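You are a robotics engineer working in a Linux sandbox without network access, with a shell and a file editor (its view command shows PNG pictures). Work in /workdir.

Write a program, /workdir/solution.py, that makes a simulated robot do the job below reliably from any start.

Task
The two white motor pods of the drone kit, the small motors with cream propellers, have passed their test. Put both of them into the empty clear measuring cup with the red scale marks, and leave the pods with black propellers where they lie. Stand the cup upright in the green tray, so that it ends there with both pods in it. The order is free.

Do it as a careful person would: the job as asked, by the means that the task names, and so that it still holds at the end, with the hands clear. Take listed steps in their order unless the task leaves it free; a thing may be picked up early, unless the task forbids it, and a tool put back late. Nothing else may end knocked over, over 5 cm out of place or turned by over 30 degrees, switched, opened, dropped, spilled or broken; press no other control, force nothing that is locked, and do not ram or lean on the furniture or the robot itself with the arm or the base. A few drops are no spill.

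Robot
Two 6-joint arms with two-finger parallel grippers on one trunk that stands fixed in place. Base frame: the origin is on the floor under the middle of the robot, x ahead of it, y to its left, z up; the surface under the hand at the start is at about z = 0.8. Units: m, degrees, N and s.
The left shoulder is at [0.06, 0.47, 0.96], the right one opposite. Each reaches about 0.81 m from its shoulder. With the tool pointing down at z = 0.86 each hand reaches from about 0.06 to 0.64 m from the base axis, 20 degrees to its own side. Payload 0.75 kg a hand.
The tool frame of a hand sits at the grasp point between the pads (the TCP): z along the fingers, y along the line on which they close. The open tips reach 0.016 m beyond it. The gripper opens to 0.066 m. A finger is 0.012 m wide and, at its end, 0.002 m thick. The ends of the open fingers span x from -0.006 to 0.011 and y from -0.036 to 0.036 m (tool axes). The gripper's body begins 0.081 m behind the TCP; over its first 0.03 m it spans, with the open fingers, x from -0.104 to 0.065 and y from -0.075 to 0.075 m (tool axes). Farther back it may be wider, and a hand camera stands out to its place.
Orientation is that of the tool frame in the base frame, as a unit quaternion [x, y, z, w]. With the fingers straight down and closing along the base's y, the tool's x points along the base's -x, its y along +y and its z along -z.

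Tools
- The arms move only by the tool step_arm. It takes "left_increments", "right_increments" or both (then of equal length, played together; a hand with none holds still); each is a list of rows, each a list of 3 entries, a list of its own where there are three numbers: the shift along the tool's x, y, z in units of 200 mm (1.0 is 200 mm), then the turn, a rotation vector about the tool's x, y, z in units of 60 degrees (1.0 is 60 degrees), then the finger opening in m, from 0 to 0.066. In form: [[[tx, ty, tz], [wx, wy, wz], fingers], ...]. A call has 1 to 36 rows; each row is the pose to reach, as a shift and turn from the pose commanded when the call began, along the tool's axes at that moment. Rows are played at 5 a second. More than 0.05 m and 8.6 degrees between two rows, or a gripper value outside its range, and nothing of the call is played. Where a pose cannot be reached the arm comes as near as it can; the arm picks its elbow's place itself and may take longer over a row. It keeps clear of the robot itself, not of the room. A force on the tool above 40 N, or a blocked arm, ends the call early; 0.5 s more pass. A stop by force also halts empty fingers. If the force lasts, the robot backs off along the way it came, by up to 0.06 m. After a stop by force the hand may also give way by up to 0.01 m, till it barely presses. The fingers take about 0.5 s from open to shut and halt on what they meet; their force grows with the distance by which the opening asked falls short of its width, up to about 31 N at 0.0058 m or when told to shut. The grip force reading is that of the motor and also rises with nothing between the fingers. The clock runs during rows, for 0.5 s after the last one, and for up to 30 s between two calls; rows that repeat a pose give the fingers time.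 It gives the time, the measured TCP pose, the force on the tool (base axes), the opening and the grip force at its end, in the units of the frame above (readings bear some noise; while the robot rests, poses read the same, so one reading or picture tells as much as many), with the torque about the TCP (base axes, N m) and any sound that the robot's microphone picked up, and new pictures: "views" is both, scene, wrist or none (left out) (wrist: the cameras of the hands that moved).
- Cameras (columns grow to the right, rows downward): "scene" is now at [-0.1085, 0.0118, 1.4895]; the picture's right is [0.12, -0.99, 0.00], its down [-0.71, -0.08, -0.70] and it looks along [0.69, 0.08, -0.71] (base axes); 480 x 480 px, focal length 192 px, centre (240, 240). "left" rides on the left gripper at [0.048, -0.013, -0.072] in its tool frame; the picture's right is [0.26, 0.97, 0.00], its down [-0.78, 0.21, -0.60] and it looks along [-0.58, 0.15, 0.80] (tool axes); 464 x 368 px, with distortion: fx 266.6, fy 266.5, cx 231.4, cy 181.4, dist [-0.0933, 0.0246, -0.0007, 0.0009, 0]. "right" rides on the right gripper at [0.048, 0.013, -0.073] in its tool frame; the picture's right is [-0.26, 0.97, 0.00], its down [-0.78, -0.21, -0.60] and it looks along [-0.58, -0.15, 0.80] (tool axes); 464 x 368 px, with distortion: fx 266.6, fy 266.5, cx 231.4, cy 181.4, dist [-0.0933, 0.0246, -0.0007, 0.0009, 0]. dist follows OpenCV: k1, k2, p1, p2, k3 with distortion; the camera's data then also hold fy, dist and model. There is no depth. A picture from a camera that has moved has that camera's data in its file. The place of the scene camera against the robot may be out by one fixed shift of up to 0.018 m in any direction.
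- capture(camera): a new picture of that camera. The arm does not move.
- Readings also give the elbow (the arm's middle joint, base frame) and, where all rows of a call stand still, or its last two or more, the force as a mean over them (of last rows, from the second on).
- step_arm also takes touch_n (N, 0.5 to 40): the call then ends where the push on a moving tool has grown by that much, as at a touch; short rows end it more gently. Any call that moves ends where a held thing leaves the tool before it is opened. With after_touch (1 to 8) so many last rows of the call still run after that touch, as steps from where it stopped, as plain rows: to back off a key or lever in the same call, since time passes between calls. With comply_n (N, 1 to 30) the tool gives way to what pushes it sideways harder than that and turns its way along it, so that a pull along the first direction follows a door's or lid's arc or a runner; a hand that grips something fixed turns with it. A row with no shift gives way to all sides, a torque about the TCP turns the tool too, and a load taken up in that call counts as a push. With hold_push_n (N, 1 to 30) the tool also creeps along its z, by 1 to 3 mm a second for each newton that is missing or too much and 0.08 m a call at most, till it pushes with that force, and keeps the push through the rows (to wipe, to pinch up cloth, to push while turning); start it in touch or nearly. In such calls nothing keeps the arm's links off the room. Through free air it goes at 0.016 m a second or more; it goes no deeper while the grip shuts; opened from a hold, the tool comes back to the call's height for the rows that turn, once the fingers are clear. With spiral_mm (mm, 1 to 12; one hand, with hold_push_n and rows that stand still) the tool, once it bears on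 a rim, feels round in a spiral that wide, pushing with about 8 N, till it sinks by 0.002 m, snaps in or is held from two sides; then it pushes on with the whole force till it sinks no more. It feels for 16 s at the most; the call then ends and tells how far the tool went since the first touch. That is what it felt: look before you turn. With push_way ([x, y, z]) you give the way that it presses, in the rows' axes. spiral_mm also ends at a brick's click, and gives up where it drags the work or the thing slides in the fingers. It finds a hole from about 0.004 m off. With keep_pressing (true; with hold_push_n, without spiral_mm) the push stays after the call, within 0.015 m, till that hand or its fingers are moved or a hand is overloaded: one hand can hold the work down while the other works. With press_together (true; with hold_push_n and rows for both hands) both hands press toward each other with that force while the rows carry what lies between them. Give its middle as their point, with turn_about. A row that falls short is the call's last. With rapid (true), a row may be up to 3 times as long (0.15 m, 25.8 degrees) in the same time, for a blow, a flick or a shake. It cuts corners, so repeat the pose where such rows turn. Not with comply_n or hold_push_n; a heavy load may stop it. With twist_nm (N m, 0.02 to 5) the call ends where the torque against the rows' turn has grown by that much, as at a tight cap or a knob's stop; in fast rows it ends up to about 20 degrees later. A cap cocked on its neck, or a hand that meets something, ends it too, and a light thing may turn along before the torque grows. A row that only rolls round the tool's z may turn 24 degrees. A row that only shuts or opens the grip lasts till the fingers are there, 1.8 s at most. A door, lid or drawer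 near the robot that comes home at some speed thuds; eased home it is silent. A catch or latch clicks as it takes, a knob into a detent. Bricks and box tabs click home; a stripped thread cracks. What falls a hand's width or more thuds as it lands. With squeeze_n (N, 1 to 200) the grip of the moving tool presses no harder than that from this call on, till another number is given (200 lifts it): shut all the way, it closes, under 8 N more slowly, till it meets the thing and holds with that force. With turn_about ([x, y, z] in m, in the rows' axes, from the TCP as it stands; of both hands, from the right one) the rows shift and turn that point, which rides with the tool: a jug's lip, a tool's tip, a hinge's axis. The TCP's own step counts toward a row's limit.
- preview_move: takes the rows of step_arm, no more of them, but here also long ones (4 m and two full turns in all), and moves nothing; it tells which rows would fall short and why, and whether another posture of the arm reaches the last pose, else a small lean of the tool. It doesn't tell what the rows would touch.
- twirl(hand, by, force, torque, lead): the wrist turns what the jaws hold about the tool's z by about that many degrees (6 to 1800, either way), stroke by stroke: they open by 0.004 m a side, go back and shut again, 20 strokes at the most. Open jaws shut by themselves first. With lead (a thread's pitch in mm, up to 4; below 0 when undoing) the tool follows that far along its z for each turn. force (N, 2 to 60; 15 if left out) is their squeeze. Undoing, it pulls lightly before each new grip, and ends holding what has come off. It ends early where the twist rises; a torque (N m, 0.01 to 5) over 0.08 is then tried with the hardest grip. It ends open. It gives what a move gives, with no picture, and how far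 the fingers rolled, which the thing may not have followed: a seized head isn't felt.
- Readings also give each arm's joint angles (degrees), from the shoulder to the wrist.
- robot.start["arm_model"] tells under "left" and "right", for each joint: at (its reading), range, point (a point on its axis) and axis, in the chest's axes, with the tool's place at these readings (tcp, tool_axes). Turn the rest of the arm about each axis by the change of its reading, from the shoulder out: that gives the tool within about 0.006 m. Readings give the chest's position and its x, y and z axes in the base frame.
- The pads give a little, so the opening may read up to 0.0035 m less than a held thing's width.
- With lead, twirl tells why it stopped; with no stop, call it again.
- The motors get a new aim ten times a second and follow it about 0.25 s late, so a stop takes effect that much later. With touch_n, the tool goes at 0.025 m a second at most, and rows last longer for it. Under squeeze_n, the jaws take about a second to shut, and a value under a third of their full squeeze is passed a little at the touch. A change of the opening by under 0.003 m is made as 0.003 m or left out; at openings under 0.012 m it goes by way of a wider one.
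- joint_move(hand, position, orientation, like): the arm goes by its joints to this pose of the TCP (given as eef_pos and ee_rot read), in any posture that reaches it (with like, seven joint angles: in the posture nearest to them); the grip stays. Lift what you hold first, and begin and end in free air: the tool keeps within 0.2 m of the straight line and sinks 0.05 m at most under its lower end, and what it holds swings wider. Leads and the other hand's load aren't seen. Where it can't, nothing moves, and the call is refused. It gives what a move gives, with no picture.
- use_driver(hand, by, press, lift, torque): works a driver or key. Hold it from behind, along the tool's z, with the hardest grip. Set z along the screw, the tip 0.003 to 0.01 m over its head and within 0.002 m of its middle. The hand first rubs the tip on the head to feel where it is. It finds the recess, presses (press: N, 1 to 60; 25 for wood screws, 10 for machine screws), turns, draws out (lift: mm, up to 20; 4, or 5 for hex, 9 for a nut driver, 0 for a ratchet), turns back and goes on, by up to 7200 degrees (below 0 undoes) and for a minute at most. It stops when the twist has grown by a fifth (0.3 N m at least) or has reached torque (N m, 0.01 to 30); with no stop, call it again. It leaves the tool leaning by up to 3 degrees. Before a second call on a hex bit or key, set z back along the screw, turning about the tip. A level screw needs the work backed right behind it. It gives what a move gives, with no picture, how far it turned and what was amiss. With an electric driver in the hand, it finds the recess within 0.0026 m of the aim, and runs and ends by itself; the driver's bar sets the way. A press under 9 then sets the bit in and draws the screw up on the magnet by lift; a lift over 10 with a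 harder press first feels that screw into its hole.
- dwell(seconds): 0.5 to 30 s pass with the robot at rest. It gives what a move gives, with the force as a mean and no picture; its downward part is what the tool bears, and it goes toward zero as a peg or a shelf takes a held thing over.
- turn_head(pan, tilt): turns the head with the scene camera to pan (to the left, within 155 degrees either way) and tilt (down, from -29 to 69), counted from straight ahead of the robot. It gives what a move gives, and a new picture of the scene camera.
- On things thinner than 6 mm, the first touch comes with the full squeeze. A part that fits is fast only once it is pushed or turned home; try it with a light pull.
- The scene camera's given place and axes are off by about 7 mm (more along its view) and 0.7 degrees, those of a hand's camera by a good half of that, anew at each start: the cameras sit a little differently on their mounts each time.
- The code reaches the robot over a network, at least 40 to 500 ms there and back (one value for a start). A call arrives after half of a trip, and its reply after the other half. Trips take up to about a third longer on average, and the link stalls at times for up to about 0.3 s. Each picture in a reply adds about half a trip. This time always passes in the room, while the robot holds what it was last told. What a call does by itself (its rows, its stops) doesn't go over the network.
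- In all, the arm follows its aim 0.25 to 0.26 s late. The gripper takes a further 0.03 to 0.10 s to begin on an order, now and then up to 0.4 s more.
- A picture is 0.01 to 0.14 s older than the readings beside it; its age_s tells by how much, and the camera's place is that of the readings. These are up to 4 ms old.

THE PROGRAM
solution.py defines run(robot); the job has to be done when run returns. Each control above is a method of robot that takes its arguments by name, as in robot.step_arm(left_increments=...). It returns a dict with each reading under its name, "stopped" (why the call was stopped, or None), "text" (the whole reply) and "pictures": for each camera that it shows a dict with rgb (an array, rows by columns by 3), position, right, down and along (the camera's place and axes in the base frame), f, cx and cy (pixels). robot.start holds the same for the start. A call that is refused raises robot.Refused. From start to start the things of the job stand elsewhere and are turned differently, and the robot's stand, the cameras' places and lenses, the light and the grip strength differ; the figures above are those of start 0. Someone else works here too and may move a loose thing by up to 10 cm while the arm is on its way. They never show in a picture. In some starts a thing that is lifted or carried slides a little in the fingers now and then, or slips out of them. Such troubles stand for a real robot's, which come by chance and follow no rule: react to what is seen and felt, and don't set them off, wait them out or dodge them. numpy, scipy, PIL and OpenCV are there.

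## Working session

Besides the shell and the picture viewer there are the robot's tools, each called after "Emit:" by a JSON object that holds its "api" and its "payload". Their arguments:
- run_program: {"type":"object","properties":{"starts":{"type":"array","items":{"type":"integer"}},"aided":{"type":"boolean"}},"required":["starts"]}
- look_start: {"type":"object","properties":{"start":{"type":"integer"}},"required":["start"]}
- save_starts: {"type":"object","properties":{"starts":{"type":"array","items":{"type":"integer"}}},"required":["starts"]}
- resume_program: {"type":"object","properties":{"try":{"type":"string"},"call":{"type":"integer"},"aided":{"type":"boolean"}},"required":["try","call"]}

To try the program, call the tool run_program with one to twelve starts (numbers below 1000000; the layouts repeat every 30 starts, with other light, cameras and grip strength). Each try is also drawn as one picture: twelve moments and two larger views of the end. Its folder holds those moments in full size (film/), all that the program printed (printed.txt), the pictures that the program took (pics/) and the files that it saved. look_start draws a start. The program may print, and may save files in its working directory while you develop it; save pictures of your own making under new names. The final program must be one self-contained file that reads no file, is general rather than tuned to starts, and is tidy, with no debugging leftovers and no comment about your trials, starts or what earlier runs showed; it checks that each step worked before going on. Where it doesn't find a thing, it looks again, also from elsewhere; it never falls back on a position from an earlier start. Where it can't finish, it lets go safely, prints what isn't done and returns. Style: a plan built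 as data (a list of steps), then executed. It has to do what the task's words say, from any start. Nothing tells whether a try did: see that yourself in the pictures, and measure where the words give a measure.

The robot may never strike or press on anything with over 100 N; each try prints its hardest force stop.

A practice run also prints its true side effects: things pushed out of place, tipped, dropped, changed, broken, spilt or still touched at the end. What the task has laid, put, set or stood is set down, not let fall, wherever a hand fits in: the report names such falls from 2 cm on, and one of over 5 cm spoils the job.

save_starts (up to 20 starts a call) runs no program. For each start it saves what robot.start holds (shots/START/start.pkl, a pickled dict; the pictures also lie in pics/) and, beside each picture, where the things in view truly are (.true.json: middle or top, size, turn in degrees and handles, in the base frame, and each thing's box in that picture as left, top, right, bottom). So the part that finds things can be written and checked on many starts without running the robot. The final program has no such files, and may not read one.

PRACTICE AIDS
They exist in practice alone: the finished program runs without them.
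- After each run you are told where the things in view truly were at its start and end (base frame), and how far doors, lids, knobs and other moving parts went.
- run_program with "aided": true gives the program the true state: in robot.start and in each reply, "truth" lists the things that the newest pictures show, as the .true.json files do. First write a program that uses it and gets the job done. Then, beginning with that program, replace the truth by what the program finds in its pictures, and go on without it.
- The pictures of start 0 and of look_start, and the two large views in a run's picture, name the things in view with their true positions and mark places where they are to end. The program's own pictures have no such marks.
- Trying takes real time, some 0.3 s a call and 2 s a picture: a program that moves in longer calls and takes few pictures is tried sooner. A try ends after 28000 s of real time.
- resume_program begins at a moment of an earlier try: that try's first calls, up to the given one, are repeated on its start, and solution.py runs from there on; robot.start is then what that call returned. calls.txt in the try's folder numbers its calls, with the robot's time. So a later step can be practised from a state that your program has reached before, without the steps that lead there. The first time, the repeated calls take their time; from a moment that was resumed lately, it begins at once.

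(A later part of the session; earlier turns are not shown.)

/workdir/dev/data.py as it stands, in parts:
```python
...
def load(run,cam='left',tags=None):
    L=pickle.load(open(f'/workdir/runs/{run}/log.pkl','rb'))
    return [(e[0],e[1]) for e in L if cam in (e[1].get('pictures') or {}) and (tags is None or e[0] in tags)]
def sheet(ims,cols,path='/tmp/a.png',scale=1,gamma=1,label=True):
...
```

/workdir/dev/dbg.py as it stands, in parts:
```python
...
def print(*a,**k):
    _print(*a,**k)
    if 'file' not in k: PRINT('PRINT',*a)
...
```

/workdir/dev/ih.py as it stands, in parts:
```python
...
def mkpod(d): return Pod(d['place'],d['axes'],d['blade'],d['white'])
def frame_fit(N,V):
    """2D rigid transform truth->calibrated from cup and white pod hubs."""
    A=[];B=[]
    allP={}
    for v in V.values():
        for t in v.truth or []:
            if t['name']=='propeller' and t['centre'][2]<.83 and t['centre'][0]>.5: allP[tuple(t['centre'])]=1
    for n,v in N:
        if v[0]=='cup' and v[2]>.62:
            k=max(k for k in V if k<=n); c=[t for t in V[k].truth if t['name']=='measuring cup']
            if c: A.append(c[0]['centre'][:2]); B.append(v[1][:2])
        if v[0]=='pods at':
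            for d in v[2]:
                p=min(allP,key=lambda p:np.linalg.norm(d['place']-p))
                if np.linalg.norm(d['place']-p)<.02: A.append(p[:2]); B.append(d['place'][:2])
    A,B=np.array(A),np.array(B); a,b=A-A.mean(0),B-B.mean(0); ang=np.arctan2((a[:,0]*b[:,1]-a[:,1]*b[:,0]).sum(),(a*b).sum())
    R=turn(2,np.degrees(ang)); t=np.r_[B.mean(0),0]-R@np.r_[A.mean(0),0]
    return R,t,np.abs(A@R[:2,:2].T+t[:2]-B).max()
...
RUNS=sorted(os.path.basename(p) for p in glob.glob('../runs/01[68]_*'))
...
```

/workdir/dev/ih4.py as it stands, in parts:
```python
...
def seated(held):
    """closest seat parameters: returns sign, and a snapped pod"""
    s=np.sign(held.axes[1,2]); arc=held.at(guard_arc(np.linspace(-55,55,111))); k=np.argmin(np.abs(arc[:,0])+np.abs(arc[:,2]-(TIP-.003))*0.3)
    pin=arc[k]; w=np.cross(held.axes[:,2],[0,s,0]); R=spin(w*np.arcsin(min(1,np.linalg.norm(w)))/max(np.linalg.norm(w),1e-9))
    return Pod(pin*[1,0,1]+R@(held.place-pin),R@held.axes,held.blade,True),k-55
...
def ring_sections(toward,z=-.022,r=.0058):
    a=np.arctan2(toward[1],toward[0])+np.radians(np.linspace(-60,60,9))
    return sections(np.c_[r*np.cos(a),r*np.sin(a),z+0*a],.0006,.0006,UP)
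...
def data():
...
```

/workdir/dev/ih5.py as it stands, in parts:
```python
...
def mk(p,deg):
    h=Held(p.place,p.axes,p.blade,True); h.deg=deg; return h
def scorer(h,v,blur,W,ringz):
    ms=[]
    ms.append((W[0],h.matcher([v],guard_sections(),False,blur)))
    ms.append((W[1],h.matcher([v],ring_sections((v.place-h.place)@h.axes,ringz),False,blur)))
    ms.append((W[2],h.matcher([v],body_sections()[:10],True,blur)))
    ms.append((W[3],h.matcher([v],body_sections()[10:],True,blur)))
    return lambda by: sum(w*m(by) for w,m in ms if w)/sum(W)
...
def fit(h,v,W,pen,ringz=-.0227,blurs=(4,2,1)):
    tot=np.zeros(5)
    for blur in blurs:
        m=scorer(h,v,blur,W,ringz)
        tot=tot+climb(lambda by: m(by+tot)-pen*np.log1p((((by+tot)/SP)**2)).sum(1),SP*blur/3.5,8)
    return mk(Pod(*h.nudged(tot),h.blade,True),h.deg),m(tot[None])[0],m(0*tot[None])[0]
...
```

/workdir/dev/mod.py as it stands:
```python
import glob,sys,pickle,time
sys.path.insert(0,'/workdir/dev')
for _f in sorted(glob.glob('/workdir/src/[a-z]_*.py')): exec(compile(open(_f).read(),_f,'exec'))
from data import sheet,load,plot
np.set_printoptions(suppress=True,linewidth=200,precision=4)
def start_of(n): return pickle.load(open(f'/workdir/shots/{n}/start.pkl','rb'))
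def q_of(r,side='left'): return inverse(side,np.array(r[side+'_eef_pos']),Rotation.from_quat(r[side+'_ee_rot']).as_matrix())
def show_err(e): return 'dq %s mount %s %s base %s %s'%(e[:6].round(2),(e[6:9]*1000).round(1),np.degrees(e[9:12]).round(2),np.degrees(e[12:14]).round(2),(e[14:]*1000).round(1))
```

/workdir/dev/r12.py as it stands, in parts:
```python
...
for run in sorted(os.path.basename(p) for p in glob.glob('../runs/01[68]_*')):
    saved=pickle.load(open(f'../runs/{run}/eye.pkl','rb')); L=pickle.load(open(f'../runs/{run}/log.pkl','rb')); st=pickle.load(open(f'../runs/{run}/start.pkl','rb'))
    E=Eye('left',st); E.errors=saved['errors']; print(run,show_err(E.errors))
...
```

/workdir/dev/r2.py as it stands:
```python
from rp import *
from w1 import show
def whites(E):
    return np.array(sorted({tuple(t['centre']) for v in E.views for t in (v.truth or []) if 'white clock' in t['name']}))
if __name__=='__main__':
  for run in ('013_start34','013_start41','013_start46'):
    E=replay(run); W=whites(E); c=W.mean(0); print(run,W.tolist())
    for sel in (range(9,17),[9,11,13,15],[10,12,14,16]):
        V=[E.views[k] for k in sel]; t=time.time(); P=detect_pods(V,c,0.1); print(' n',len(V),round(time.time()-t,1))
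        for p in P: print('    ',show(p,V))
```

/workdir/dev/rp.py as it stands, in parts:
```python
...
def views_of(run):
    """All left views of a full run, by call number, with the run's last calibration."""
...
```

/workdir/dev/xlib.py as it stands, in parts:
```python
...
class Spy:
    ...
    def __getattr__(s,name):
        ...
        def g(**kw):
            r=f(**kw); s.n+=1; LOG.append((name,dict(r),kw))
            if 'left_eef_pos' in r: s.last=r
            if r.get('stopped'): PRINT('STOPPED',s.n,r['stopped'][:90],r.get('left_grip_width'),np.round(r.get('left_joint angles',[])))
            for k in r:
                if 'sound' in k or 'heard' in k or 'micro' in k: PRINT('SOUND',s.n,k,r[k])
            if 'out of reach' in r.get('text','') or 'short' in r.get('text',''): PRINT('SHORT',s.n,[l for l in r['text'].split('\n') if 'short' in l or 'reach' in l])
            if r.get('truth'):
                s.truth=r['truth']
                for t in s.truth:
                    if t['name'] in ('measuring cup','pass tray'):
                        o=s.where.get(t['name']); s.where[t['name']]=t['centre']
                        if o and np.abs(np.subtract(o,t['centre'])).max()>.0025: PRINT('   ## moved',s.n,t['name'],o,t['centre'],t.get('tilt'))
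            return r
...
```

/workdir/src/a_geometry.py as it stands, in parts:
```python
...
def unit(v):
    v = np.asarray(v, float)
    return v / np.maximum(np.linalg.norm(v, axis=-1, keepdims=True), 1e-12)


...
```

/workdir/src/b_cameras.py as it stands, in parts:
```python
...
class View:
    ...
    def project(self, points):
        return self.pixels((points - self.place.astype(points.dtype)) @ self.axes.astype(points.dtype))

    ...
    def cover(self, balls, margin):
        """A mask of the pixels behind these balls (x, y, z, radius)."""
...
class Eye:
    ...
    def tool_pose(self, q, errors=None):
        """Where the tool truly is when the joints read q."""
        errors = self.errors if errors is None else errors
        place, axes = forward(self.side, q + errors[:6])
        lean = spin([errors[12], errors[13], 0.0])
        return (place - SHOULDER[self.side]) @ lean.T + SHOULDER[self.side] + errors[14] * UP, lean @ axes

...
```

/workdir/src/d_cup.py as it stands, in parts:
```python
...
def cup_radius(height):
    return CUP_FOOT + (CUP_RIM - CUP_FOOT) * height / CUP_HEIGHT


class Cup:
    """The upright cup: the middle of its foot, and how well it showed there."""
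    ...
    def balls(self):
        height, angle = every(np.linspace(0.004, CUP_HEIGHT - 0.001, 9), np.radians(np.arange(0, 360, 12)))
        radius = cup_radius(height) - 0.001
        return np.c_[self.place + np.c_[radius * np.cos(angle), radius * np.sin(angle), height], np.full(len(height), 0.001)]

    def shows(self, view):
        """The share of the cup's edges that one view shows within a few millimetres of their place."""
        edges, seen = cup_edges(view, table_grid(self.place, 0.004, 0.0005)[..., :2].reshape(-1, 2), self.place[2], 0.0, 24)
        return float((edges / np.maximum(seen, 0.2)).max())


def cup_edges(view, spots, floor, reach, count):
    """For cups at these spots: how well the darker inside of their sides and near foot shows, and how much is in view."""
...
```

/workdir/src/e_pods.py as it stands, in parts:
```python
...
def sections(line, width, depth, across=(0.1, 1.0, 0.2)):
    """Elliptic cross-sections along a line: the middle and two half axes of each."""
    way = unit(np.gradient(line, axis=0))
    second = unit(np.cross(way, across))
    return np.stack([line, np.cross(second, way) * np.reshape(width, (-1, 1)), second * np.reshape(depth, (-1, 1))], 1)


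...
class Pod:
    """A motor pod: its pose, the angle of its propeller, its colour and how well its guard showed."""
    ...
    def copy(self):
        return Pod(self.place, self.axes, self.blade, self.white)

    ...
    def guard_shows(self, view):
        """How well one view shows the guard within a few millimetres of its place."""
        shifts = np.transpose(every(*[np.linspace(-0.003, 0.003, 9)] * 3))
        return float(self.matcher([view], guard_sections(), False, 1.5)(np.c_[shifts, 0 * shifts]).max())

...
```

```bash
cd /workdir/dev; grep -n "## moved" ../runs/01[3-8]*/out.txt | cut -c1-150 | head -40; cat > m1.py <<'EOF'
from mod import *
import os
for run in sorted(os.listdir('../runs')):
    f=f'../runs/{run}/log.pkl'
    if not os.path.exists(f) or int(run[:3])<13: continue
    L=pickle.load(open(f,'rb')); where={}; last=None
    for i,e in enumerate(L):
        r=e[1]
        for t in r.get('truth') or []:
            key=t['name']
            if key in('measuring cup','pass tray') or 'white' in key:
                if 'white' in key: continue
                o=where.get(key); where[key]=(i,t['centre'])
                if o and np.abs(np.subtract(o[1],t['centre'])).max()>.01 and r.get('left_grip_width',.066)>.06 and i<100:
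                    print(run,key,o,i,t['centre'])
                    for j in range(max(o[0]-4,0),i+1):
                        x=L[j][1]
                        if 'left_eef_pos' in x: print('    ',j,L[j][0],x['t'],np.round(x['left_eef_pos'],3),'dist %.3f'%np.linalg.norm(np.subtract(x['left_eef_pos'],o[1])))
EOF
python m1.py
```

```text
../runs/016_start0/out.txt:4:   ## moved 25 measuring cup [0.315, 0.273, 0.84] [0.304, 0.203, 0.84] 0
../runs/016_start0/out.txt:85:   ## moved 203 measuring cup [0.305, 0.202, 0.84] [0.302, 0.203, 0.875] 0
../runs/016_start0/out.txt:86:   ## moved 205 measuring cup [0.302, 0.203, 0.875] [0.315, -0.043, 0.878] 0
../runs/016_start0/out.txt:87:   ## moved 206 measuring cup [0.315, -0.043, 0.878] [0.318, -0.114, 0.879] 0
../runs/016_start0/out.txt:88:   ## moved 209 measuring cup [0.32, -0.116, 0.88] [0.321, -0.116, 0.851] 1
../runs/016_start0/out.txt:89:   ## moved 210 measuring cup [0.321, -0.116, 0.851] [0.32, -0.116, 0.844] 1
../runs/016_start34/out.txt:63:   ## moved 158 measuring cup [0.409, 0.113, 0.84] [0.406, 0.113, 0.873] 0
../runs/016_start34/out.txt:64:   ## moved 160 measuring cup [0.406, 0.113, 0.873] [0.337, -0.12, 0.877] 0
../runs/016_start34/out.txt:65:   ## moved 161 measuring cup [0.337, -0.12, 0.877] [0.321, -0.176, 0.879] 0
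../runs/016_start34/out.txt:66:   ## moved 163 measuring cup [0.319, -0.178, 0.879] [0.319, -0.177, 0.875] 1
../runs/016_start34/out.txt:67:   ## moved 164 measuring cup [0.319, -0.177, 0.875] [0.323, -0.178, 0.881] 0
../runs/016_start34/out.txt:68:   ## moved 165 measuring cup [0.323, -0.178, 0.881] [0.319, -0.179, 0.881] 0
../runs/016_start34/out.txt:69:   ## moved 167 measuring cup [0.319, -0.178, 0.881] [0.32, -0.178, 0.851] 0
../runs/016_start34/out.txt:70:   ## moved 168 measuring cup [0.32, -0.178, 0.851] [0.321, -0.178, 0.844] 0
../runs/016_start41/out.txt:103:   ## moved 207 measuring cup [0.227, 0.044, 0.84] [0.225, 0.039, 0.883] 1
../runs/016_start41/out.txt:104:   ## moved 209 measuring cup [0.225, 0.039, 0.884] [0.364, -0.164, 0.887] 1
../runs/016_start41/out.txt:105:   ## moved 210 measuring cup [0.364, -0.164, 0.887] [0.384, -0.194, 0.888] 1
../runs/016_start41/out.txt:106:   ## moved 211 measuring cup [0.384, -0.194, 0.888] [0.386, -0.191, 0.883] 1
../runs/016_start41/out.txt:107:   ## moved 212 measuring cup [0.386, -0.191, 0.883] [0.385, -0.192, 0.88] 1
../runs/016_start41/out.txt:108:   ## moved 214 measuring cup [0.385, -0.192, 0.879] [0.386, -0.191, 0.876] 1
../runs/016_start41/out.txt:109:   ## moved 216 measuring cup [0.386, -0.191, 0.876] [0.386, -0.192, 0.852] 0
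../runs/016_start41/out.txt:110:   ## moved 217 measuring cup [0.386, -0.192, 0.852] [0.386, -0.192, 0.844] 0
../runs/016_start41/out.txt:111:   ## moved 220 measuring cup [0.387, -0.192, 0.844] [0.378, -0.196, 0.844] 0
../runs/016_start46/out.txt:72:   ## moved 193 measuring cup [0.307, -0.01, 0.84] [0.308, -0.008, 0.871] 1
../runs/016_start46/out.txt:73:   ## moved 195 measuring cup [0.308, -0.008, 0.871] [0.462, -0.077, 0.88] 0
../runs/016_start46/out.txt:74:   ## moved 199 measuring cup [0.462, -0.078, 0.88] [0.464, -0.076, 0.852] 0
../runs/016_start46/out.txt:75:   ## moved 200 measuring cup [0.464, -0.076, 0.852] [0.464, -0.076, 0.844] 0
../runs/018_start33/out.txt:51:   ## moved 122 measuring cup [0.241, 0.231, 0.84] [0.244, 0.235, 0.843] 7
../runs/018_start33/out.txt:55:   ## moved 124 measuring cup [0.244, 0.235, 0.843] [0.241, 0.231, 0.84] 0
../runs/018_start41/out.txt:79:   ## moved 199 measuring cup [0.227, 0.046, 0.84] [0.227, 0.047, 0.875] 1
../runs/018_start41/out.txt:80:   ## moved 201 measuring cup [0.227, 0.047, 0.875] [0.364, -0.159, 0.88] 1
../runs/018_start41/out.txt:81:   ## moved 202 measuring cup [0.364, -0.159, 0.88] [0.383, -0.189, 0.881] 1
../runs/018_start41/out.txt:82:   ## moved 206 measuring cup [0.389, -0.191, 0.88] [0.389, -0.191, 0.883] 0
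../runs/018_start41/out.txt:83:   ## moved 208 measuring cup [0.389, -0.191, 0.883] [0.386, -0.188, 0.844] 1
../runs/018_start41/out.txt:84:   ## moved 209 measuring cup [0.386, -0.188, 0.844] [0.389, -0.191, 0.845] 0
../runs/018_start42/out.txt:97:   ## moved 251 measuring cup [0.248, 0.0, 0.84] [0.248, 0.001, 0.875] 0
../runs/018_start42/out.txt:98:   ## moved 253 measuring cup [0.248, 0.001, 0.875] [0.348, -0.128, 0.883] 0
../runs/018_start42/out.txt:99:   ## moved 254 measuring cup [0.348, -0.128, 0.883] [0.347, -0.128, 0.877] 1
../runs/018_start42/out.txt:100:   ## moved 257 measuring cup [0.348, -0.126, 0.877] [0.347, -0.128, 0.881] 0
../runs/018_start42/out.txt:101:   ## moved 259 measuring cup [0.347, -0.128, 0.881] [0.345, -0.126, 0.848] 1
013_start46 measuring cup (43, [0.307, -0.01, 0.84]) 44 [0.33, 0.046, 0.84]
     39 step_arm 75.8 [0.66  0.132 0.924] dist 0.390
     41 step_arm 81.6 [ 0.31  -0.002  0.946] dist 0.106
     43 step_arm 87.0 [0.326 0.038 0.93 ] dist 0.103
     44 step_arm 88.2 [0.326 0.039 0.929] dist 0.104
016_start0 measuring cup (23, [0.315, 0.273, 0.84]) 24 [0.304, 0.203, 0.84]
     20 step_arm 43.4 [0.552 0.162 1.029] dist 0.322
     22 step_arm 48.7 [0.316 0.276 0.963] dist 0.123
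     24 step_arm 54.6 [0.275 0.226 0.946] dist 0.123
```

```bash
cd /workdir/dev; for r in ../runs/01[568]_*; do echo $r; grep -A3 " release \| contents " $r/out.txt | grep -o "release.*\|TRUE.*\|mid \[[^]]*\] com \[[^]]*\] up \[[^]]*\]" | sed 's/<W hub \[[^]]*\] z \[[^]]*\]//' | cut -c1-120 | head -12; done; cat r7.py lay.py | head -80
```

```text
../runs/015_start7
release  b -34 s 0.00 mid [-5. -9. 69.] com [-12.   1.  70.] up [-0.05 -0.25  0.97]> 
TRUE cup [0.353, 0.25, 0.84] 0 [[0.0, -5.0, 69.0]]
mid [ 2. -4. 62.] com [-4.  7. 64.] up [-0.08 -0.01  1.  ]
TRUE cup [0.353, 0.25, 0.84] 0 [[1.0, -3.0, 62.0]]
release  b 56 s 0.00 mid [ 3. -0. 81.] com [ 9. 11. 82.] up [-0.01 -0.4   0.91]> 
TRUE cup [0.353, 0.25, 0.84] 0 [[3.0, -3.0, 80.0], [1.0, -3.0, 62.0]]
mid [ 4.  1. 72.] com [10. 11. 68.] up [ 0.33 -0.37  0.87]
mid [ 1. -4. 62.] com [-6.  6. 64.] up [-0.09 -0.01  1.  ]
TRUE cup [0.353, 0.25, 0.84] 0 [[1.0, -1.0, 72.0], [0.0, -4.0, 62.0]]
../runs/016_start0
release  b -32 s 0.00 mid [-5. -7. 69.] com [-10.   4.  71.] up [-0.13 -0.25  0.96]> 
TRUE cup [0.304, 0.202, 0.84] 0 [[350.0, -33.0, 20.0], [-2.0, -5.0, 67.0]]
mid [ 1. -3. 62.] com [-3.  8. 64.] up [-0.08 -0.01  1.  ]
TRUE cup [0.304, 0.203, 0.84] 0 [[1.0, -3.0, 62.0]]
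release  b 56 s 0.00 mid [ 2.  5. 80.] com [14.  7. 77.] up [ 0.27 -0.35  0.9 ]> 
TRUE cup [0.304, 0.203, 0.84] 0 [[-1.0, 3.0, 79.0], [1.0, -3.0, 62.0]]
mid [ 2.  6. 73.] com [12.  9. 68.] up [ 0.41 -0.34  0.85]
mid [-0. -3. 62.] com [-5.  8. 64.] up [-0.09 -0.02  1.  ]
TRUE cup [0.304, 0.203, 0.84] 0 [[-1.0, 5.0, 74.0], [0.0, -3.0, 62.0]]
mid [ 2.  7. 74.] com [12. 12. 69.] up [ 0.42 -0.32  0.85]
mid [ 1. -2. 64.] com [-5.  8. 66.] up [-0.12 -0.02  0.99]
TRUE cup [0.32, -0.116, 0.844] 0 [[-2.0, 6.0, 74.0], [-1.0, -3.0, 62.0]]
../runs/016_start34
release  b -34 s 0.00 mid [-4.  5. 64.] com [ 6. 10. 66.] up [-0.09 -0.16  0.98]> 
TRUE cup [0.41, 0.113, 0.841] 1 [[294.0, 6.0, 19.0], [-4.0, 6.0, 65.0]]
mid [-5.  6. 63.] com [ 6. 11. 64.] up [-0.1  -0.18  0.98]
TRUE cup [0.409, 0.113, 0.84] 0 [[295.0, 6.0, 20.0], [-4.0, 7.0, 62.0]]
release  b 54 s 0.00 mid [-0. -4. 77.] com [  8. -13.  76.] up [ 0.1  -0.23  0.97]> 
TRUE cup [0.409, 0.113, 0.84] 0 [[-3.0, -2.0, 77.0], [-4.0, 7.0, 62.0]]
mid [ 3. -3. 69.] com [ 11. -11.  67.] up [ 0.27 -0.32  0.91]
mid [-4.  6. 62.] com [ 7. 11. 64.] up [-0.11 -0.17  0.98]
TRUE cup [0.409, 0.113, 0.84] 0 [[1.0, 0.0, 70.0], [-3.0, 6.0, 61.0]]
mid [ 2.  8. 70.] com [ 9. -2. 67.] up [ 0.27 -0.27  0.92]
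TRUE cup [0.321, -0.179, 0.844] 0 [[1.0, -1.0, 70.0], [-2.0, 7.0, 61.0]]
mid [ 3. 20. 63.] com [14. 23. 65.] up [-0.11 -0.12  0.99]
../runs/016_start41
release  b -34 s 0.00 mid [-4. -5. 67.] com [-9.  6. 68.] up [-0.07 -0.16  0.98]> 
TRUE cup [0.227, 0.045, 0.84] 0 [[427.0, 24.0, 20.0], [-5.0, -6.0, 67.0]]
mid [-7. -5. 62.] com [-12.   6.  64.] up [-0.06 -0.24  0.97]
TRUE cup [0.227, 0.045, 0.84] 0 [[427.0, 24.0, 20.0], [-8.0, -5.0, 62.0]]
release  b 54 s 0.00 mid [ 4.  1. 75.] com [12.  8. 71.] up [ 0.37 -0.25  0.89]> 
TRUE cup [0.227, 0.045, 0.84] 0 [[3.0, -3.0, 75.0], [-7.0, -5.0, 62.0]]
mid [ 3.  1. 70.] com [12.  8. 67.] up [ 0.31 -0.23  0.92]
mid [-9. -5. 62.] com [-13.   6.  64.] up [-0.07 -0.23  0.97]
TRUE cup [0.228, 0.045, 0.84] 0 [[1.0, -1.0, 70.0], [-8.0, -5.0, 62.0]]
../runs/016_start46
release  b -34 s 0.00 mid [-1.  8. 69.] com [10. 10. 69.] up [-0.03 -0.16  0.99]> 
TRUE cup [0.307, -0.009, 0.84] 1 [[1.0, 6.0, 67.0]]
mid [-1.  7. 62.] com [11.  7. 64.] up [-0.11 -0.13  0.99]
TRUE cup [0.307, -0.009, 0.84] 0 [[0.0, 7.0, 62.0]]
release  b 58 s 0.00 mid [-2. -4. 77.] com [  7. -11.  75.] up [ 0.16 -0.17  0.97]> 
TRUE cup [0.307, -0.009, 0.84] 0 [[-4.0, -2.0, 76.0], [0.0, 7.0, 62.0]]
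mid [-1. -5. 71.] com [  8. -13.  67.] up [ 0.35 -0.19  0.92]
TRUE cup [0.307, -0.009, 0.84] 0 [[-2.0, -3.0, 72.0], [0.0, 7.0, 61.0]]
mid [-0. -5. 71.] com [  9. -12.  67.] up [ 0.36 -0.19  0.91]
mid [-0.  7. 62.] com [12.  8. 64.] up [-0.11 -0.12  0.99]
TRUE cup [0.307, -0.009, 0.84] 0 [[-2.0, -3.0, 72.0], [0.0, 7.0, 61.0]]
mid [-1. -6. 71.] com [  8. -14.  67.] up [ 0.35 -0.18  0.92]
../runs/018_start33
release  b -32 s 0.00 mid [-6. -5. 67.] com [-13.   4.  70.] up [-0.21 -0.26  0.94]> 
TRUE cup [0.241, 0.231, 0.84] 0 [[413.0, -62.0, 20.0], [-2.0, -1.0, 66.0]]
mid [ 2.  0. 62.] com [-5. 10. 64.] up [-0.1  -0.    0.99]
TRUE cup [0.241, 0.231, 0.84] 0 [[413.0, -62.0, 20.0], [1.0, 0.0, 61.0]]
release  b 56 s 0.00 mid [14. -6. 85.] com [ 9.  3. 79.] up [ 0.55 -0.23  0.81]> 
TRUE cup [0.244, 0.235, 0.843] 7 [[15.0, -7.0, 87.0], [3.0, 3.0, 61.0]]
mid [13. -5. 79.] com [ 7.  4. 73.] up [ 0.58 -0.23  0.78]
mid [ 6.  4. 61.] com [-2. 12. 63.] up [-0.11  0.12  0.99]
TRUE cup [0.241, 0.231, 0.84] 0 [[13.0, -7.0, 80.0], [4.0, 5.0, 60.0]]
mid [ 4.  4. 60.] com [-4. 12. 62.] up [-0.11  0.14  0.98]
TRUE cup [0.241, 0.231, 0.84] 0 [[-15.0, -28.0, 177.0], [5.0, 5.0, 60.0]]
mid [11.  4. 61.] com [ 3. 13. 62.] up [0.02 0.31 0.95]
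../runs/018_start41
release  b -34 s 0.00 mid [-2.  8. 67.] com [10.  9. 68.] up [-0.1  -0.21  0.97]> 
TRUE cup [0.227, 0.045, 0.84] 0 [[427.0, 24.0, 20.0], [0.0, 7.0, 66.0]]
mid [-1.  6. 62.] com [10.  7. 64.] up [-0.11 -0.13  0.99]
TRUE cup [0.227, 0.045, 0.84] 0 [[427.0, 24.0, 20.0], [-1.0, 7.0, 62.0]]
release  b 48 s 0.00 mid [ 0. -3. 74.] com [  4. -15.  71.] up [ 0.28 -0.23  0.93]> 
TRUE cup [0.227, 0.045, 0.84] 0 [[0.0, -1.0, 74.0], [-1.0, 7.0, 62.0]]
mid [ 1. -4. 70.] com [  5. -14.  67.] up [ 0.28 -0.25  0.93]
mid [-1.  6. 62.] com [10.  7. 64.] up [-0.11 -0.12  0.99]
TRUE cup [0.227, 0.045, 0.84] 0 [[1.0, -1.0, 70.0], [0.0, 6.0, 61.0]]
mid [-4.  6. 63.] com [ 6. 11. 65.] up [-0.11 -0.08  0.99]
mid [ 1. -2. 71.] com [  9. -10.  68.] up [ 0.27 -0.27  0.92]
TRUE cup [0.388, -0.192, 0.844] 0 [[1.0, 0.0, 70.0], [-2.0, 6.0, 61.0]]
../runs/018_start42
release  b -34 s 0.00 mid [ 4. -2. 71.] com [16.  0. 70.] up [ 0.08 -0.22  0.97]> 
TRUE cup [0.248, 0.001, 0.84] 0 [[406.0, 68.0, 20.0], [3.0, -5.0, 74.0]]
mid [ 1. -6. 62.] com [13. -7. 64.] up [-0.07 -0.03  1.  ]
TRUE cup [0.248, 0.001, 0.84] 0 [[406.0, 68.0, 20.0], [2.0, -6.0, 62.0]]
mid [ 3. -6. 62.] com [14. -7. 64.] up [-0.09 -0.02  1.  ]
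TRUE cup [0.248, 0.001, 0.84] 0 [[-19.0, 30.0, 162.0], [2.0, -6.0, 62.0]]
release  b 50 s 0.00 mid [ 0. 14. 72.] com [11. 10. 69.] up [ 0.35 -0.21  0.91]> 
TRUE cup [0.248, 0.001, 0.84] 0 [[-4.0, 14.0, 73.0], [0.0, -6.0, 62.0]]
mid [ 0. 14. 70.] com [11. 11. 67.] up [ 0.3  -0.19  0.93]
mid [-0. -6. 62.] com [11. -7. 64.] up [-0.12  0.1   0.99]
TRUE cup [0.248, 0.001, 0.84] 0 [[-3.0, 15.0, 71.0], [0.0, -6.0, 61.0]]
mid [ 7.  8. 69.] com [15. -1. 67.] up [ 0.23 -0.12  0.97]
../runs/018_start43
release  b -32 s 0.00 mid [-5. -4. 67.] com [-7.  8. 68.] up [-0.12 -0.2   0.97]> 
TRUE cup [0.232, 0.078, 0.84] 0 [[422.0, 41.0, 20.0], [-6.0, -3.0, 67.0]]
mid [-8. -3. 62.] com [-9.  9. 64.] up [-0.08 -0.19  0.98]
TRUE cup [0.232, 0.078, 0.84] 0 [[422.0, 41.0, 20.0], [-8.0, -2.0, 62.0]]
release  b 56 s 0.00 mid [ 4. -2. 76.] com [14.  5. 73.] up [ 0.27 -0.2   0.94]> 
TRUE cup [0.232, 0.078, 0.84] 0 [[1.0, -2.0, 76.0], [-8.0, -2.0, 62.0]]
mid [ 4.  1. 70.] com [13.  8. 67.] up [ 0.33 -0.27  0.9 ]
mid [-6. -2. 61.] com [-8. 10. 63.] up [-0.12 -0.12  0.99]
TRUE cup [0.232, 0.078, 0.84] 0 [[1.0, 0.0, 71.0], [-6.0, -1.0, 61.0]]
mid [-4. -6. 62.] com [-11.   3.  64.] up [-0.12 -0.13  0.98]
mid [ 4.  1. 71.] com [ 8. 12. 68.] up [ 0.32 -0.27  0.91]
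TRUE cup [0.427, -0.146, 0.844] 0 [[1.0, 0.0, 71.0], [-5.0, -4.0, 61.0]]
../runs/018_start44
release  b -32 s 0.00 mid [-9. -8. 68.] com [-18.   0.  70.] up [-0.07 -0.3   0.95]> 
TRUE cup [0.443, 0.131, 0.84] 0 [[261.0, 38.0, 20.0], [-5.0, -5.0, 67.0]]
mid [-5. -5. 62.] com [-12.   5.  64.] up [-0.1  -0.19  0.98]
TRUE cup [0.443, 0.131, 0.84] 0 [[261.0, 38.0, 20.0], [-6.0, -5.0, 62.0]]
release  b 56 s 0.00 mid [ 1.  4. 74.] com [10. 10. 70.] up [ 0.37 -0.25  0.89]> 
TRUE cup [0.443, 0.131, 0.84] 0 [[-4.0, 3.0, 76.0], [-6.0, -5.0, 62.0]]
mid [ 2.  5. 69.] com [12. 12. 66.] up [ 0.28 -0.26  0.92]
mid [-5. -5. 62.] com [-12.   5.  64.] up [-0.1  -0.17  0.98]
TRUE cup [0.443, 0.131, 0.84] 0 [[-2.0, 4.0, 70.0], [-6.0, -4.0, 62.0]]
mid [ 1.  5. 70.] com [11. 11. 67.] up [ 0.26 -0.23  0.94]
mid [-5. -4. 63.] com [-12.   6.  65.] up [-0.13 -0.1   0.99]
TRUE cup [0.308, 0.014, 0.844] 0 [[-1.0, 4.0, 69.0], [-5.0, -3.0, 61.0]]
../runs/018_start45
release  b -38 s 0.00 mid [-2.  6. 65.] com [10.  8. 67.] up [-0.11 -0.16  0.98]> 
TRUE cup [0.397, -0.013, 0.84] 1 [[-1.0, 7.0, 65.0]]
mid [-2.  7. 63.] com [ 9.  9. 64.] up [-0.09 -0.18  0.98]
TRUE cup [0.397, -0.012, 0.84] 0 [[-2.0, 8.0, 62.0]]
release  b 54 s 0.00 mid [-1. -9. 77.] com [ 10. -12.  75.] up [ 0.24 -0.08  0.97]> 
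TRUE cup [0.397, -0.012, 0.84] 0 [[-4.0, -7.0, 78.0], [-2.0, 8.0, 62.0]]
mid [-2.  6. 62.] com [10.  9. 64.] up [-0.13 -0.11  0.99]
mid [ 4. -6. 69.] com [15. -5. 67.] up [ 0.2  -0.11  0.97]
TRUE cup [0.397, -0.012, 0.84] 0 [[1.0, -6.0, 69.0], [-1.0, 6.0, 61.0]]
mid [-1.  6. 63.] com [11.  6. 65.] up [-0.13 -0.1   0.99]
mid [ 2. -7. 69.] com [14. -9. 68.] up [ 0.17 -0.08  0.98]
TRUE cup [0.357, -0.195, 0.844] 0 [[0.0, -5.0, 68.0], [0.0, 6.0, 61.0]]
from rp import *
from r2 import whites
import os
def scene(run):
    f=f'/tmp/sc_{run}.pkl'
    if os.path.exists(f): return pickle.load(open(f,'rb'))
    E=replay(run); c=whites(E).mean(0)
    for v in E.views: v.cache={}
    P=detect_pods(E.views[9:17],c,.11); cup=locate_cup(E.views[19:],[.35,.1],.25); tray=locate_tray(E.views[:9],[.45,0],.3)
    E.views=E.keys=E.pairs=[]; pickle.dump((E,P,cup,tray),open(f,'wb')); return E,P,cup,tray
if __name__=='__main__':
 for run in ('013_start34','013_start41','013_start46'):
    E,P,cup,tray=scene(run); print(run,cup.place,cup.score); inside=[]
    for pod in sorted([p for p in P if p.white],key=lambda p:p.place[0]):
        P.remove(pod); t=time.time(); g=plan_pinch(E,pod,balls_of(P)); held=pod.carried(undone(g)); z=g[1][:,2]@pod.axes; tip=(g[0]+g[1][:,2]*TIP-pod.place)@pod.axes
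        print(' phi',np.degrees(np.arctan2(z[1],z[0])).round(),'tip',(tip*1000).round(1),'q',E.joints_for(*g).round(),'clear',clearance([g[0]],[g[1]],.016,balls_of(P)),clearance([g[0]],[g[1]],.003,pod.balls()[25:]),'lift',plan_lift(pod,balls_of(P)),round(time.time()-t,1))
        t=time.time(); R=Release(E,held,cup,inside,balls_of(P+[tray])); r=R.anywhere(not inside); pp=held.carried(r)
        print('   release q',E.joints_for(*r).round(),'tilt',np.degrees(np.arccos(-r[1][2,2])).round(),'up in pod',pp.axes[2].round(2),'mid',((pp.at(POD_MIDDLE)-cup.place)*1000).round(),'com',((pp.at(POD_BALANCE)-cup.place)*1000).round(),round(time.time()-t,1))
        pp.place=pp.place-.003*UP; inside.append(pp)
    t=time.time(); a,b=plan_carry(E,cup,tray.place+TRAY_FLOOR*UP,inside,balls_of(P+[tray]),tray.balls()); print('  carry',a[0],a[1][:,2].round(2),a[1][2,0].round(2),E.joints_for(*a).round(),E.joints_for(*b).round(),clearance([a[0]],[a[1]],.066,balls_of(inside)),round(time.time()-t,1))
from mod import *
import json
def things(n):
    T=[]
    for f in glob.glob(f'/workdir/shots/{n}/pics/*.true.json'): T+=json.load(open(f))['things']
    return T
def layout(n):
    T=things(n); g=lambda s:next((t for t in T if t['name']==s),None)
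    W={tuple(t['centre']) for t in T if 'white clock' in t['name']}; return g('measuring cup'),g('pass tray'),W,g('build guide')
if __name__=='__main__':
  for n in range(30):
    c,t,W,b=layout(n); d=lambda o:round(float(np.linalg.norm(np.array(o['centre'][:2])-SHOULDER['left'][:2])),2)
    print(n,'cup',c and c['centre'][:2],c and d(c),'tray',t['centre'][:2],d(t),t['yaw'],'shift',b and (np.array(b['centre'][:2])-[.56,.24]).round(2),'bright',int(start_of(n)['pictures']['left']['rgb'].mean()))
```

```bash
cd /workdir/dev; cat > ih6.py <<'EOF'
from ih5 import *
import copy
D=[d for d in data() if d[0].startswith('018')]
W=(1,1,1,.5)
def comps(f,v):
    z=np.zeros((1,5)); return [scorer(f,v,1,w,-.0227)(z)[0] for w in np.eye(4)]
pos=[];neg=[]
for run,prior,seq in D:
    p,deg=seated(prior); h=mk(p,deg); E,V=views_of(run)
    for k,(n,v,hub,z) in enumerate(seq):
        h,s1,s0=fit(h,v,W,.03); pos.append((s1,*comps(h,v),np.linalg.norm(h.place-hub)*1e3,np.degrees(np.arccos(min(1,h.axes[:,2]@z)))))
        if s1<.25 or pos[-1][5]>3: print(run,n,np.round(pos[-1],2))
    for n,u in list(V.items())[::3]:
        if u.opening>.01:
            u=copy.copy(u); u.place,u.axes,u.free=v.place,v.axes,v.free; f,s1,s0=fit(mk(p,deg),u,W,.03); neg.append((s1,*comps(f,u)))
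            if s1>.16: print('   neg',run,n,np.round(neg[-1],2))
pos,neg=np.array(pos),np.array(neg)
print(np.percentile(pos,[0,5,20,50,90,100],axis=0).round(2)); print(len(neg)); print(np.percentile(neg,[50,80,95,99,100],axis=0).round(2))
EOF
python ih6.py
```

```text
018_start33 59 [ 0.23  0.02  0.69 -0.05  0.27  1.18  1.75]
018_start33 108 [0.41 0.12 0.65 0.65 0.17 3.3  1.7 ]
018_start33 113 [0.24 0.24 0.48 0.09 0.11 1.84 1.61]
018_start33 121 [0.22 0.2  0.44 0.07 0.1  1.89 1.5 ]
   neg 018_start33 143 [ 0.16 -0.08  0.67 -0.05  0.03]
018_start33 156 [0.34 0.34 0.57 0.13 0.32 3.09 0.52]
018_start33 162 [0.38 0.42 0.51 0.26 0.25 3.22 0.1 ]
   neg 018_start33 143 [ 0.19 -0.05  0.75 -0.04  0.06]
018_start43 64 [ 0.22 -0.04  0.68 -0.05  0.29  1.24  0.63]
   neg 018_start43 179 [ 0.19 -0.11  0.62  0.02  0.28]
018_start44 62 [ 0.29  0.08  0.8  -0.02  0.28  5.49  1.83]
018_start44 65 [0.43 0.3  0.6  0.49 0.23 3.87 1.21]
018_start44 111 [0.54 0.27 0.79 0.72 0.21 6.47 1.89]
018_start45 88 [ 0.24 -0.06  0.64  0.09  0.35  1.45  0.83]
018_start45 153 [ 0.13  0.28 -0.15  0.18  0.22  1.24  0.34]
[[ 0.13 -0.06 -0.15 -0.05  0.09  0.1   0.06]
 [ 0.23  0.01  0.4  -0.02  0.11  0.35  0.2 ]
 [ 0.31  0.12  0.51  0.16  0.19  0.69  0.37]
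 [ 0.38  0.2   0.63  0.39  0.26  1.13  0.83]
 [ 0.49  0.37  0.74  0.66  0.33  2.74  1.72]
 [ 0.54  0.43  0.82  0.75  0.35  6.47  1.89]]
407
[[ 0.01 -0.01  0.    0.    0.03]
 [ 0.03  0.    0.02  0.02  0.08]
 [ 0.07  0.06  0.16  0.08  0.29]
 [ 0.13  0.14  0.42  0.22  0.54]
 [ 0.19  0.22  0.75  0.28  0.78]]
```

```bash
cd /workdir/dev; cat > ih7.py <<'EOF'
from ih5 import *
import ih5,ih4,mod
D=[d for d in data() if d[0].startswith('018')]
W=(1,1,1,.5); items=[]
for run,prior,seq in D:
    p,deg=seated(prior); h=mk(p,deg)
    for k,(n,v,hub,z) in enumerate(seq):
        h,s1,s0=fit(h,v,W,.03)
        if s1>.25: items.append((Pod(h.place,h.axes,h.blade,True),[v]))
table=[]
for run in RUNS[4:]:
    E,V=views_of(run); N=pickle.load(open(f'../runs/{run}/eye.pkl','rb'))['notes']
    n,v=next((n,v) for n,v in N if v[0]=='pods at'); vs=[V[k] for k in V if k<=n][-6:]
    table+=[(mkpod(d),vs) for d in v[2]]
C0=np.array([[1.4, 6.1, -19.3], [10.0, 9.0, -15.2], [25.5, 13.2, -18.6], [30.3, 15.5, 2.0]])
def parts(C,r=.0011):
    t = np.linspace(0.08, 0.96, 11)[:, None]; c=np.hstack([(1 - t) ** 3, 3 * t * (1 - t) ** 2, 3 * t * t * (1 - t), t ** 3]) @ C/1000
    return np.concatenate([sections(l,r,r) for l in (c,c*[1,-1,1])])
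def sc(S,P): return np.mean([p.shows(vs,P,False) for p,vs in S])
print(len(items),len(table),sc(items,parts(C0)),sc(table,parts(C0)))
from scipy.optimize import minimize
for name,f in (('hand',lambda P:sc(items[::2],P)),('both',lambda P:sc(items[::2],P)+sc(table[::2],P))):
    r=minimize(lambda x:-f(parts(C0+x.reshape(4,3)))+.001*(x**2).sum(),np.zeros(12),method='Powell',options=dict(maxiter=3,xtol=.05,ftol=1e-3))
    C=C0+r.x.reshape(4,3); print(name,C.round(1).tolist(),sc(items,parts(C)),sc(table,parts(C)),[round(sc(items,parts(C,r)),2) for r in (.0007,.0009,.0011,.0013)])
for z in (-.0235,-.023,-.0227,-.0224,-.022): print(z,np.mean([p.shows(vs,ring_sections((vs[0].place-p.place)@p.axes,z),False) for p,vs in items]))
EOF
time python ih7.py
```

```text
55 15 0.2051282628910305 0.2043970543106216
hand [[3.2, 5.4, -18.9], [11.0, 8.6, -14.0], [26.3, 14.2, -18.6], [30.1, 15.9, 1.4]] 0.2542619708514249 0.1924571352169302 [np.float64(0.22), np.float64(0.26), np.float64(0.25), np.float64(0.21)]
both [[3.4, 6.2, -18.7], [11.5, 9.2, -14.3], [26.1, 14.2, -18.4], [29.9, 15.4, 0.9]] 0.25322023365554047 0.2147781114879009 [np.float64(0.23), np.float64(0.26), np.float64(0.25), np.float64(0.21)]
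-0.0235 -0.3053106757896868
-0.023 0.5371689980680292
-0.0227 0.6219845419580287
-0.0224 0.4677064070647413
-0.022 -0.06239403646904975
real	0m6.887s
user	0m6.669s
sys	0m0.379s
```

```bash
cd /workdir/dev; cat > c1.py <<'EOF'
from ih import *
import copy
rng=np.random.default_rng(0)
for run in RUNS[4:]:
    E,V=views_of(run); N=pickle.load(open(f'../runs/{run}/eye.pkl','rb'))['notes']; cup=None; inside=[]
    for n,v in N:
        if v[0]=='cup': cup=Cup(v[1],v[2])
        if v[0]=='contents': inside=[mkpod(d) for d in v[1]]
        if v[0]=='held':
            pod=mkpod(v[3]); view=copy.copy(V[n]); pose=E.tool_pose(view.q)
            d=np.linalg.norm((pod.place-cup.place)[:2])
            if d>.2: continue
            view.free=view.free&(1-view.cover(pod.balls(),.003))
            ev=lambda s:(Cup(cup.place+s,0).shows(view),max((Pod(p.place+s,p.axes).guard_shows(view) for p in inside),default=0))
            neg=[sum(ev(np.r_[unit(rng.normal(size=2))*rng.uniform(.012,.025),0])) for _ in range(12)]
            e,s=cup_edges(view,cup.place[None,:2],.8,0,24)
            print(run,n,'d %.3f h %.3f'%(d,pod.place[2]-.8),'ev %.2f %.2f seen %.2f'%(*ev(0),s[0]),'neg mean %.2f max %.2f'%(np.mean(neg),max(neg)),'camdown %.2f'%-view.axes[2,2])
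EOF
python c1.py
```

```text
018_start33 62 d 0.101 h 0.142 ev 0.94 0.00 seen 1.00 neg mean 0.22 max 0.37 camdown 0.61
018_start33 66 d 0.018 h 0.133 ev 0.15 0.00 seen 0.00 neg mean 0.15 max 0.32 camdown 0.07
018_start33 71 d 0.010 h 0.099 ev 0.95 0.00 seen 0.22 neg mean 0.15 max 0.34 camdown 0.07
018_start33 110 d 0.099 h 0.128 ev 0.91 0.44 seen 1.00 neg mean 0.23 max 0.44 camdown 0.43
018_start33 113 d 0.016 h 0.131 ev 0.00 0.69 seen 0.00 neg mean 0.15 max 0.41 camdown -0.22
018_start33 121 d 0.019 h 0.103 ev 0.59 0.61 seen 0.10 neg mean 0.39 max 1.21 camdown -0.23
018_start33 149 d 0.026 h 0.141 ev 0.00 0.04 seen 0.00 neg mean 0.04 max 0.10 camdown -0.28
018_start33 152 d 0.086 h 0.152 ev 0.88 0.50 seen 1.00 neg mean 0.34 max 0.57 camdown 0.98
018_start33 156 d 0.023 h 0.132 ev 0.01 0.07 seen 0.00 neg mean 0.12 max 0.34 camdown -0.18
018_start33 162 d 0.021 h 0.103 ev 0.31 0.07 seen 0.14 neg mean 0.39 max 0.70 camdown -0.24
018_start41 66 d 0.053 h 0.166 ev 0.77 0.00 seen 1.00 neg mean 0.13 max 0.28 camdown 0.91
018_start41 70 d 0.020 h 0.130 ev 0.41 0.00 seen 0.10 neg mean 0.22 max 0.56 camdown -0.07
018_start41 74 d 0.017 h 0.096 ev 0.20 0.00 seen 0.31 neg mean 0.33 max 0.49 camdown -0.02
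018_start41 93 d 0.074 h 0.160 ev 0.81 0.00 seen 1.00 neg mean 0.14 max 0.28 camdown 0.97
018_start41 97 d 0.021 h 0.134 ev 0.22 0.00 seen 0.10 neg mean 0.25 max 0.59 camdown -0.03
018_start41 103 d 0.013 h 0.094 ev 0.30 0.00 seen 0.36 neg mean 0.31 max 0.43 camdown -0.03
018_start41 140 d 0.073 h 0.144 ev 0.83 0.46 seen 1.00 neg mean 0.25 max 0.37 camdown 0.94
018_start41 144 d 0.024 h 0.135 ev 0.51 0.57 seen 0.08 neg mean 0.25 max 0.82 camdown -0.07
018_start41 152 d 0.022 h 0.096 ev 0.34 0.61 seen 0.31 neg mean 0.44 max 0.72 camdown -0.09
018_start42 93 d 0.081 h 0.151 ev 0.92 0.00 seen 1.00 neg mean 0.12 max 0.34 camdown 0.96
018_start42 97 d 0.016 h 0.130 ev 0.30 0.00 seen 0.18 neg mean 0.20 max 0.28 camdown -0.01
018_start42 105 d 0.012 h 0.096 ev 0.27 0.00 seen 0.33 neg mean 0.19 max 0.23 camdown -0.02
018_start42 120 d 0.056 h 0.163 ev 0.88 0.00 seen 1.00 neg mean 0.20 max 0.39 camdown 0.92
018_start42 124 d 0.017 h 0.129 ev 0.22 0.00 seen 0.11 neg mean 0.23 max 0.39 camdown -0.05
018_start42 130 d 0.019 h 0.098 ev 0.21 0.00 seen 0.32 neg mean 0.23 max 0.37 camdown 0.01
018_start42 170 d 0.044 h 0.164 ev 0.74 0.46 seen 1.00 neg mean 0.29 max 0.47 camdown 0.85
018_start42 174 d 0.021 h 0.134 ev 0.08 0.29 seen 0.19 neg mean 0.34 max 0.57 camdown -0.07
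018_start42 182 d 0.015 h 0.097 ev 0.19 0.40 seen 0.42 neg mean 0.38 max 0.68 camdown -0.12
018_start42 199 d 0.041 h 0.163 ev 0.71 0.47 seen 1.00 neg mean 0.24 max 0.42 camdown 0.85
018_start42 203 d 0.018 h 0.136 ev 0.19 0.32 seen 0.18 neg mean 0.39 max 0.61 camdown -0.07
018_start42 208 d 0.017 h 0.097 ev 0.15 0.35 seen 0.43 neg mean 0.37 max 0.57 camdown -0.11
018_start43 67 d 0.094 h 0.143 ev 0.92 0.00 seen 1.00 neg mean 0.17 max 0.40 camdown 0.40
018_start43 71 d 0.020 h 0.133 ev 0.83 0.00 seen 0.15 neg mean 0.18 max 0.68 camdown 0.05
018_start43 76 d 0.011 h 0.098 ev 0.91 0.00 seen 0.42 neg mean 0.23 max 0.79 camdown 0.05
018_start43 110 d 0.093 h 0.126 ev 0.90 0.70 seen 1.00 neg mean 0.26 max 0.43 camdown 0.22
018_start43 114 d 0.023 h 0.142 ev 0.39 0.69 seen 0.06 neg mean 0.18 max 0.69 camdown -0.02
018_start43 119 d 0.023 h 0.099 ev 0.90 0.41 seen 0.40 neg mean 0.77 max 1.31 camdown -0.01
018_start44 62 d 0.179 h 0.125 ev 0.00 0.00 seen 0.00 neg mean 0.00 max 0.00 camdown 0.34
018_start44 65 d 0.098 h 0.138 ev 0.92 0.00 seen 1.00 neg mean 0.19 max 0.39 camdown 0.40
018_start44 69 d 0.017 h 0.129 ev 0.67 0.00 seen 0.11 neg mean 0.26 max 0.55 camdown 0.01
018_start44 75 d 0.014 h 0.096 ev 0.96 0.00 seen 0.31 neg mean 0.51 max 0.96 camdown 0.02
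018_start44 113 d 0.066 h 0.153 ev 0.60 0.80 seen 1.00 neg mean 0.23 max 0.44 camdown 0.92
018_start44 117 d 0.025 h 0.137 ev 0.23 0.64 seen 0.07 neg mean 0.37 max 0.55 camdown -0.10
018_start44 124 d 0.022 h 0.094 ev 0.90 0.29 seen 0.38 neg mean 0.36 max 1.02 camdown -0.10
018_start45 91 d 0.077 h 0.144 ev 0.96 0.00 seen 1.00 neg mean 0.22 max 0.36 camdown 0.97
018_start45 95 d 0.011 h 0.130 ev 0.96 0.00 seen 0.24 neg mean 0.18 max 0.45 camdown 0.06
018_start45 103 d 0.013 h 0.095 ev 0.90 0.00 seen 0.50 neg mean 0.41 max 0.95 camdown 0.05
018_start45 141 d 0.065 h 0.151 ev 0.93 0.64 seen 1.00 neg mean 0.29 max 0.48 camdown 0.92
018_start45 145 d 0.026 h 0.140 ev 0.00 0.62 seen 0.00 neg mean 0.22 max 0.44 camdown -0.14
018_start45 153 d 0.022 h 0.102 ev 0.95 0.47 seen 0.24 neg mean 0.52 max 0.95 camdown -0.14
```

```bash
cd /workdir/dev; cat > c2.py <<'EOF'
from ih import *
ims=[];lab=[]
for run,calls in (('018_start33',(121,162)),('018_start41',(70,74,152)),('018_start42',(105,174,182)),('018_start43',(76,)),('018_start44',(75,124)),('018_start45',(153,))):
    E,V=views_of(run); N=pickle.load(open(f'../runs/{run}/eye.pkl','rb'))['notes']
    for n,v in N:
        if v[0]=='cup': cup=Cup(v[1],v[2])
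        if v[0]=='held' and n in calls:
            im=V[n].rgb.copy(); a=np.radians(np.arange(0,360,15))
            for h in (0,.08):
                for u in V[n].project(cup.place+np.c_[cup_radius(h)*np.cos(a),cup_radius(h)*np.sin(a),h+0*a]): cv2.circle(im,tuple(np.clip(u,-999,999).round().astype(int).tolist()),1,(255,255,0),-1)
            ims.append(im); lab.append(f'{run} {n}')
sheet(ims,4,label=lab,gamma=.75,scale=.95)
EOF
python c2.py
```

```text
(no output)
```

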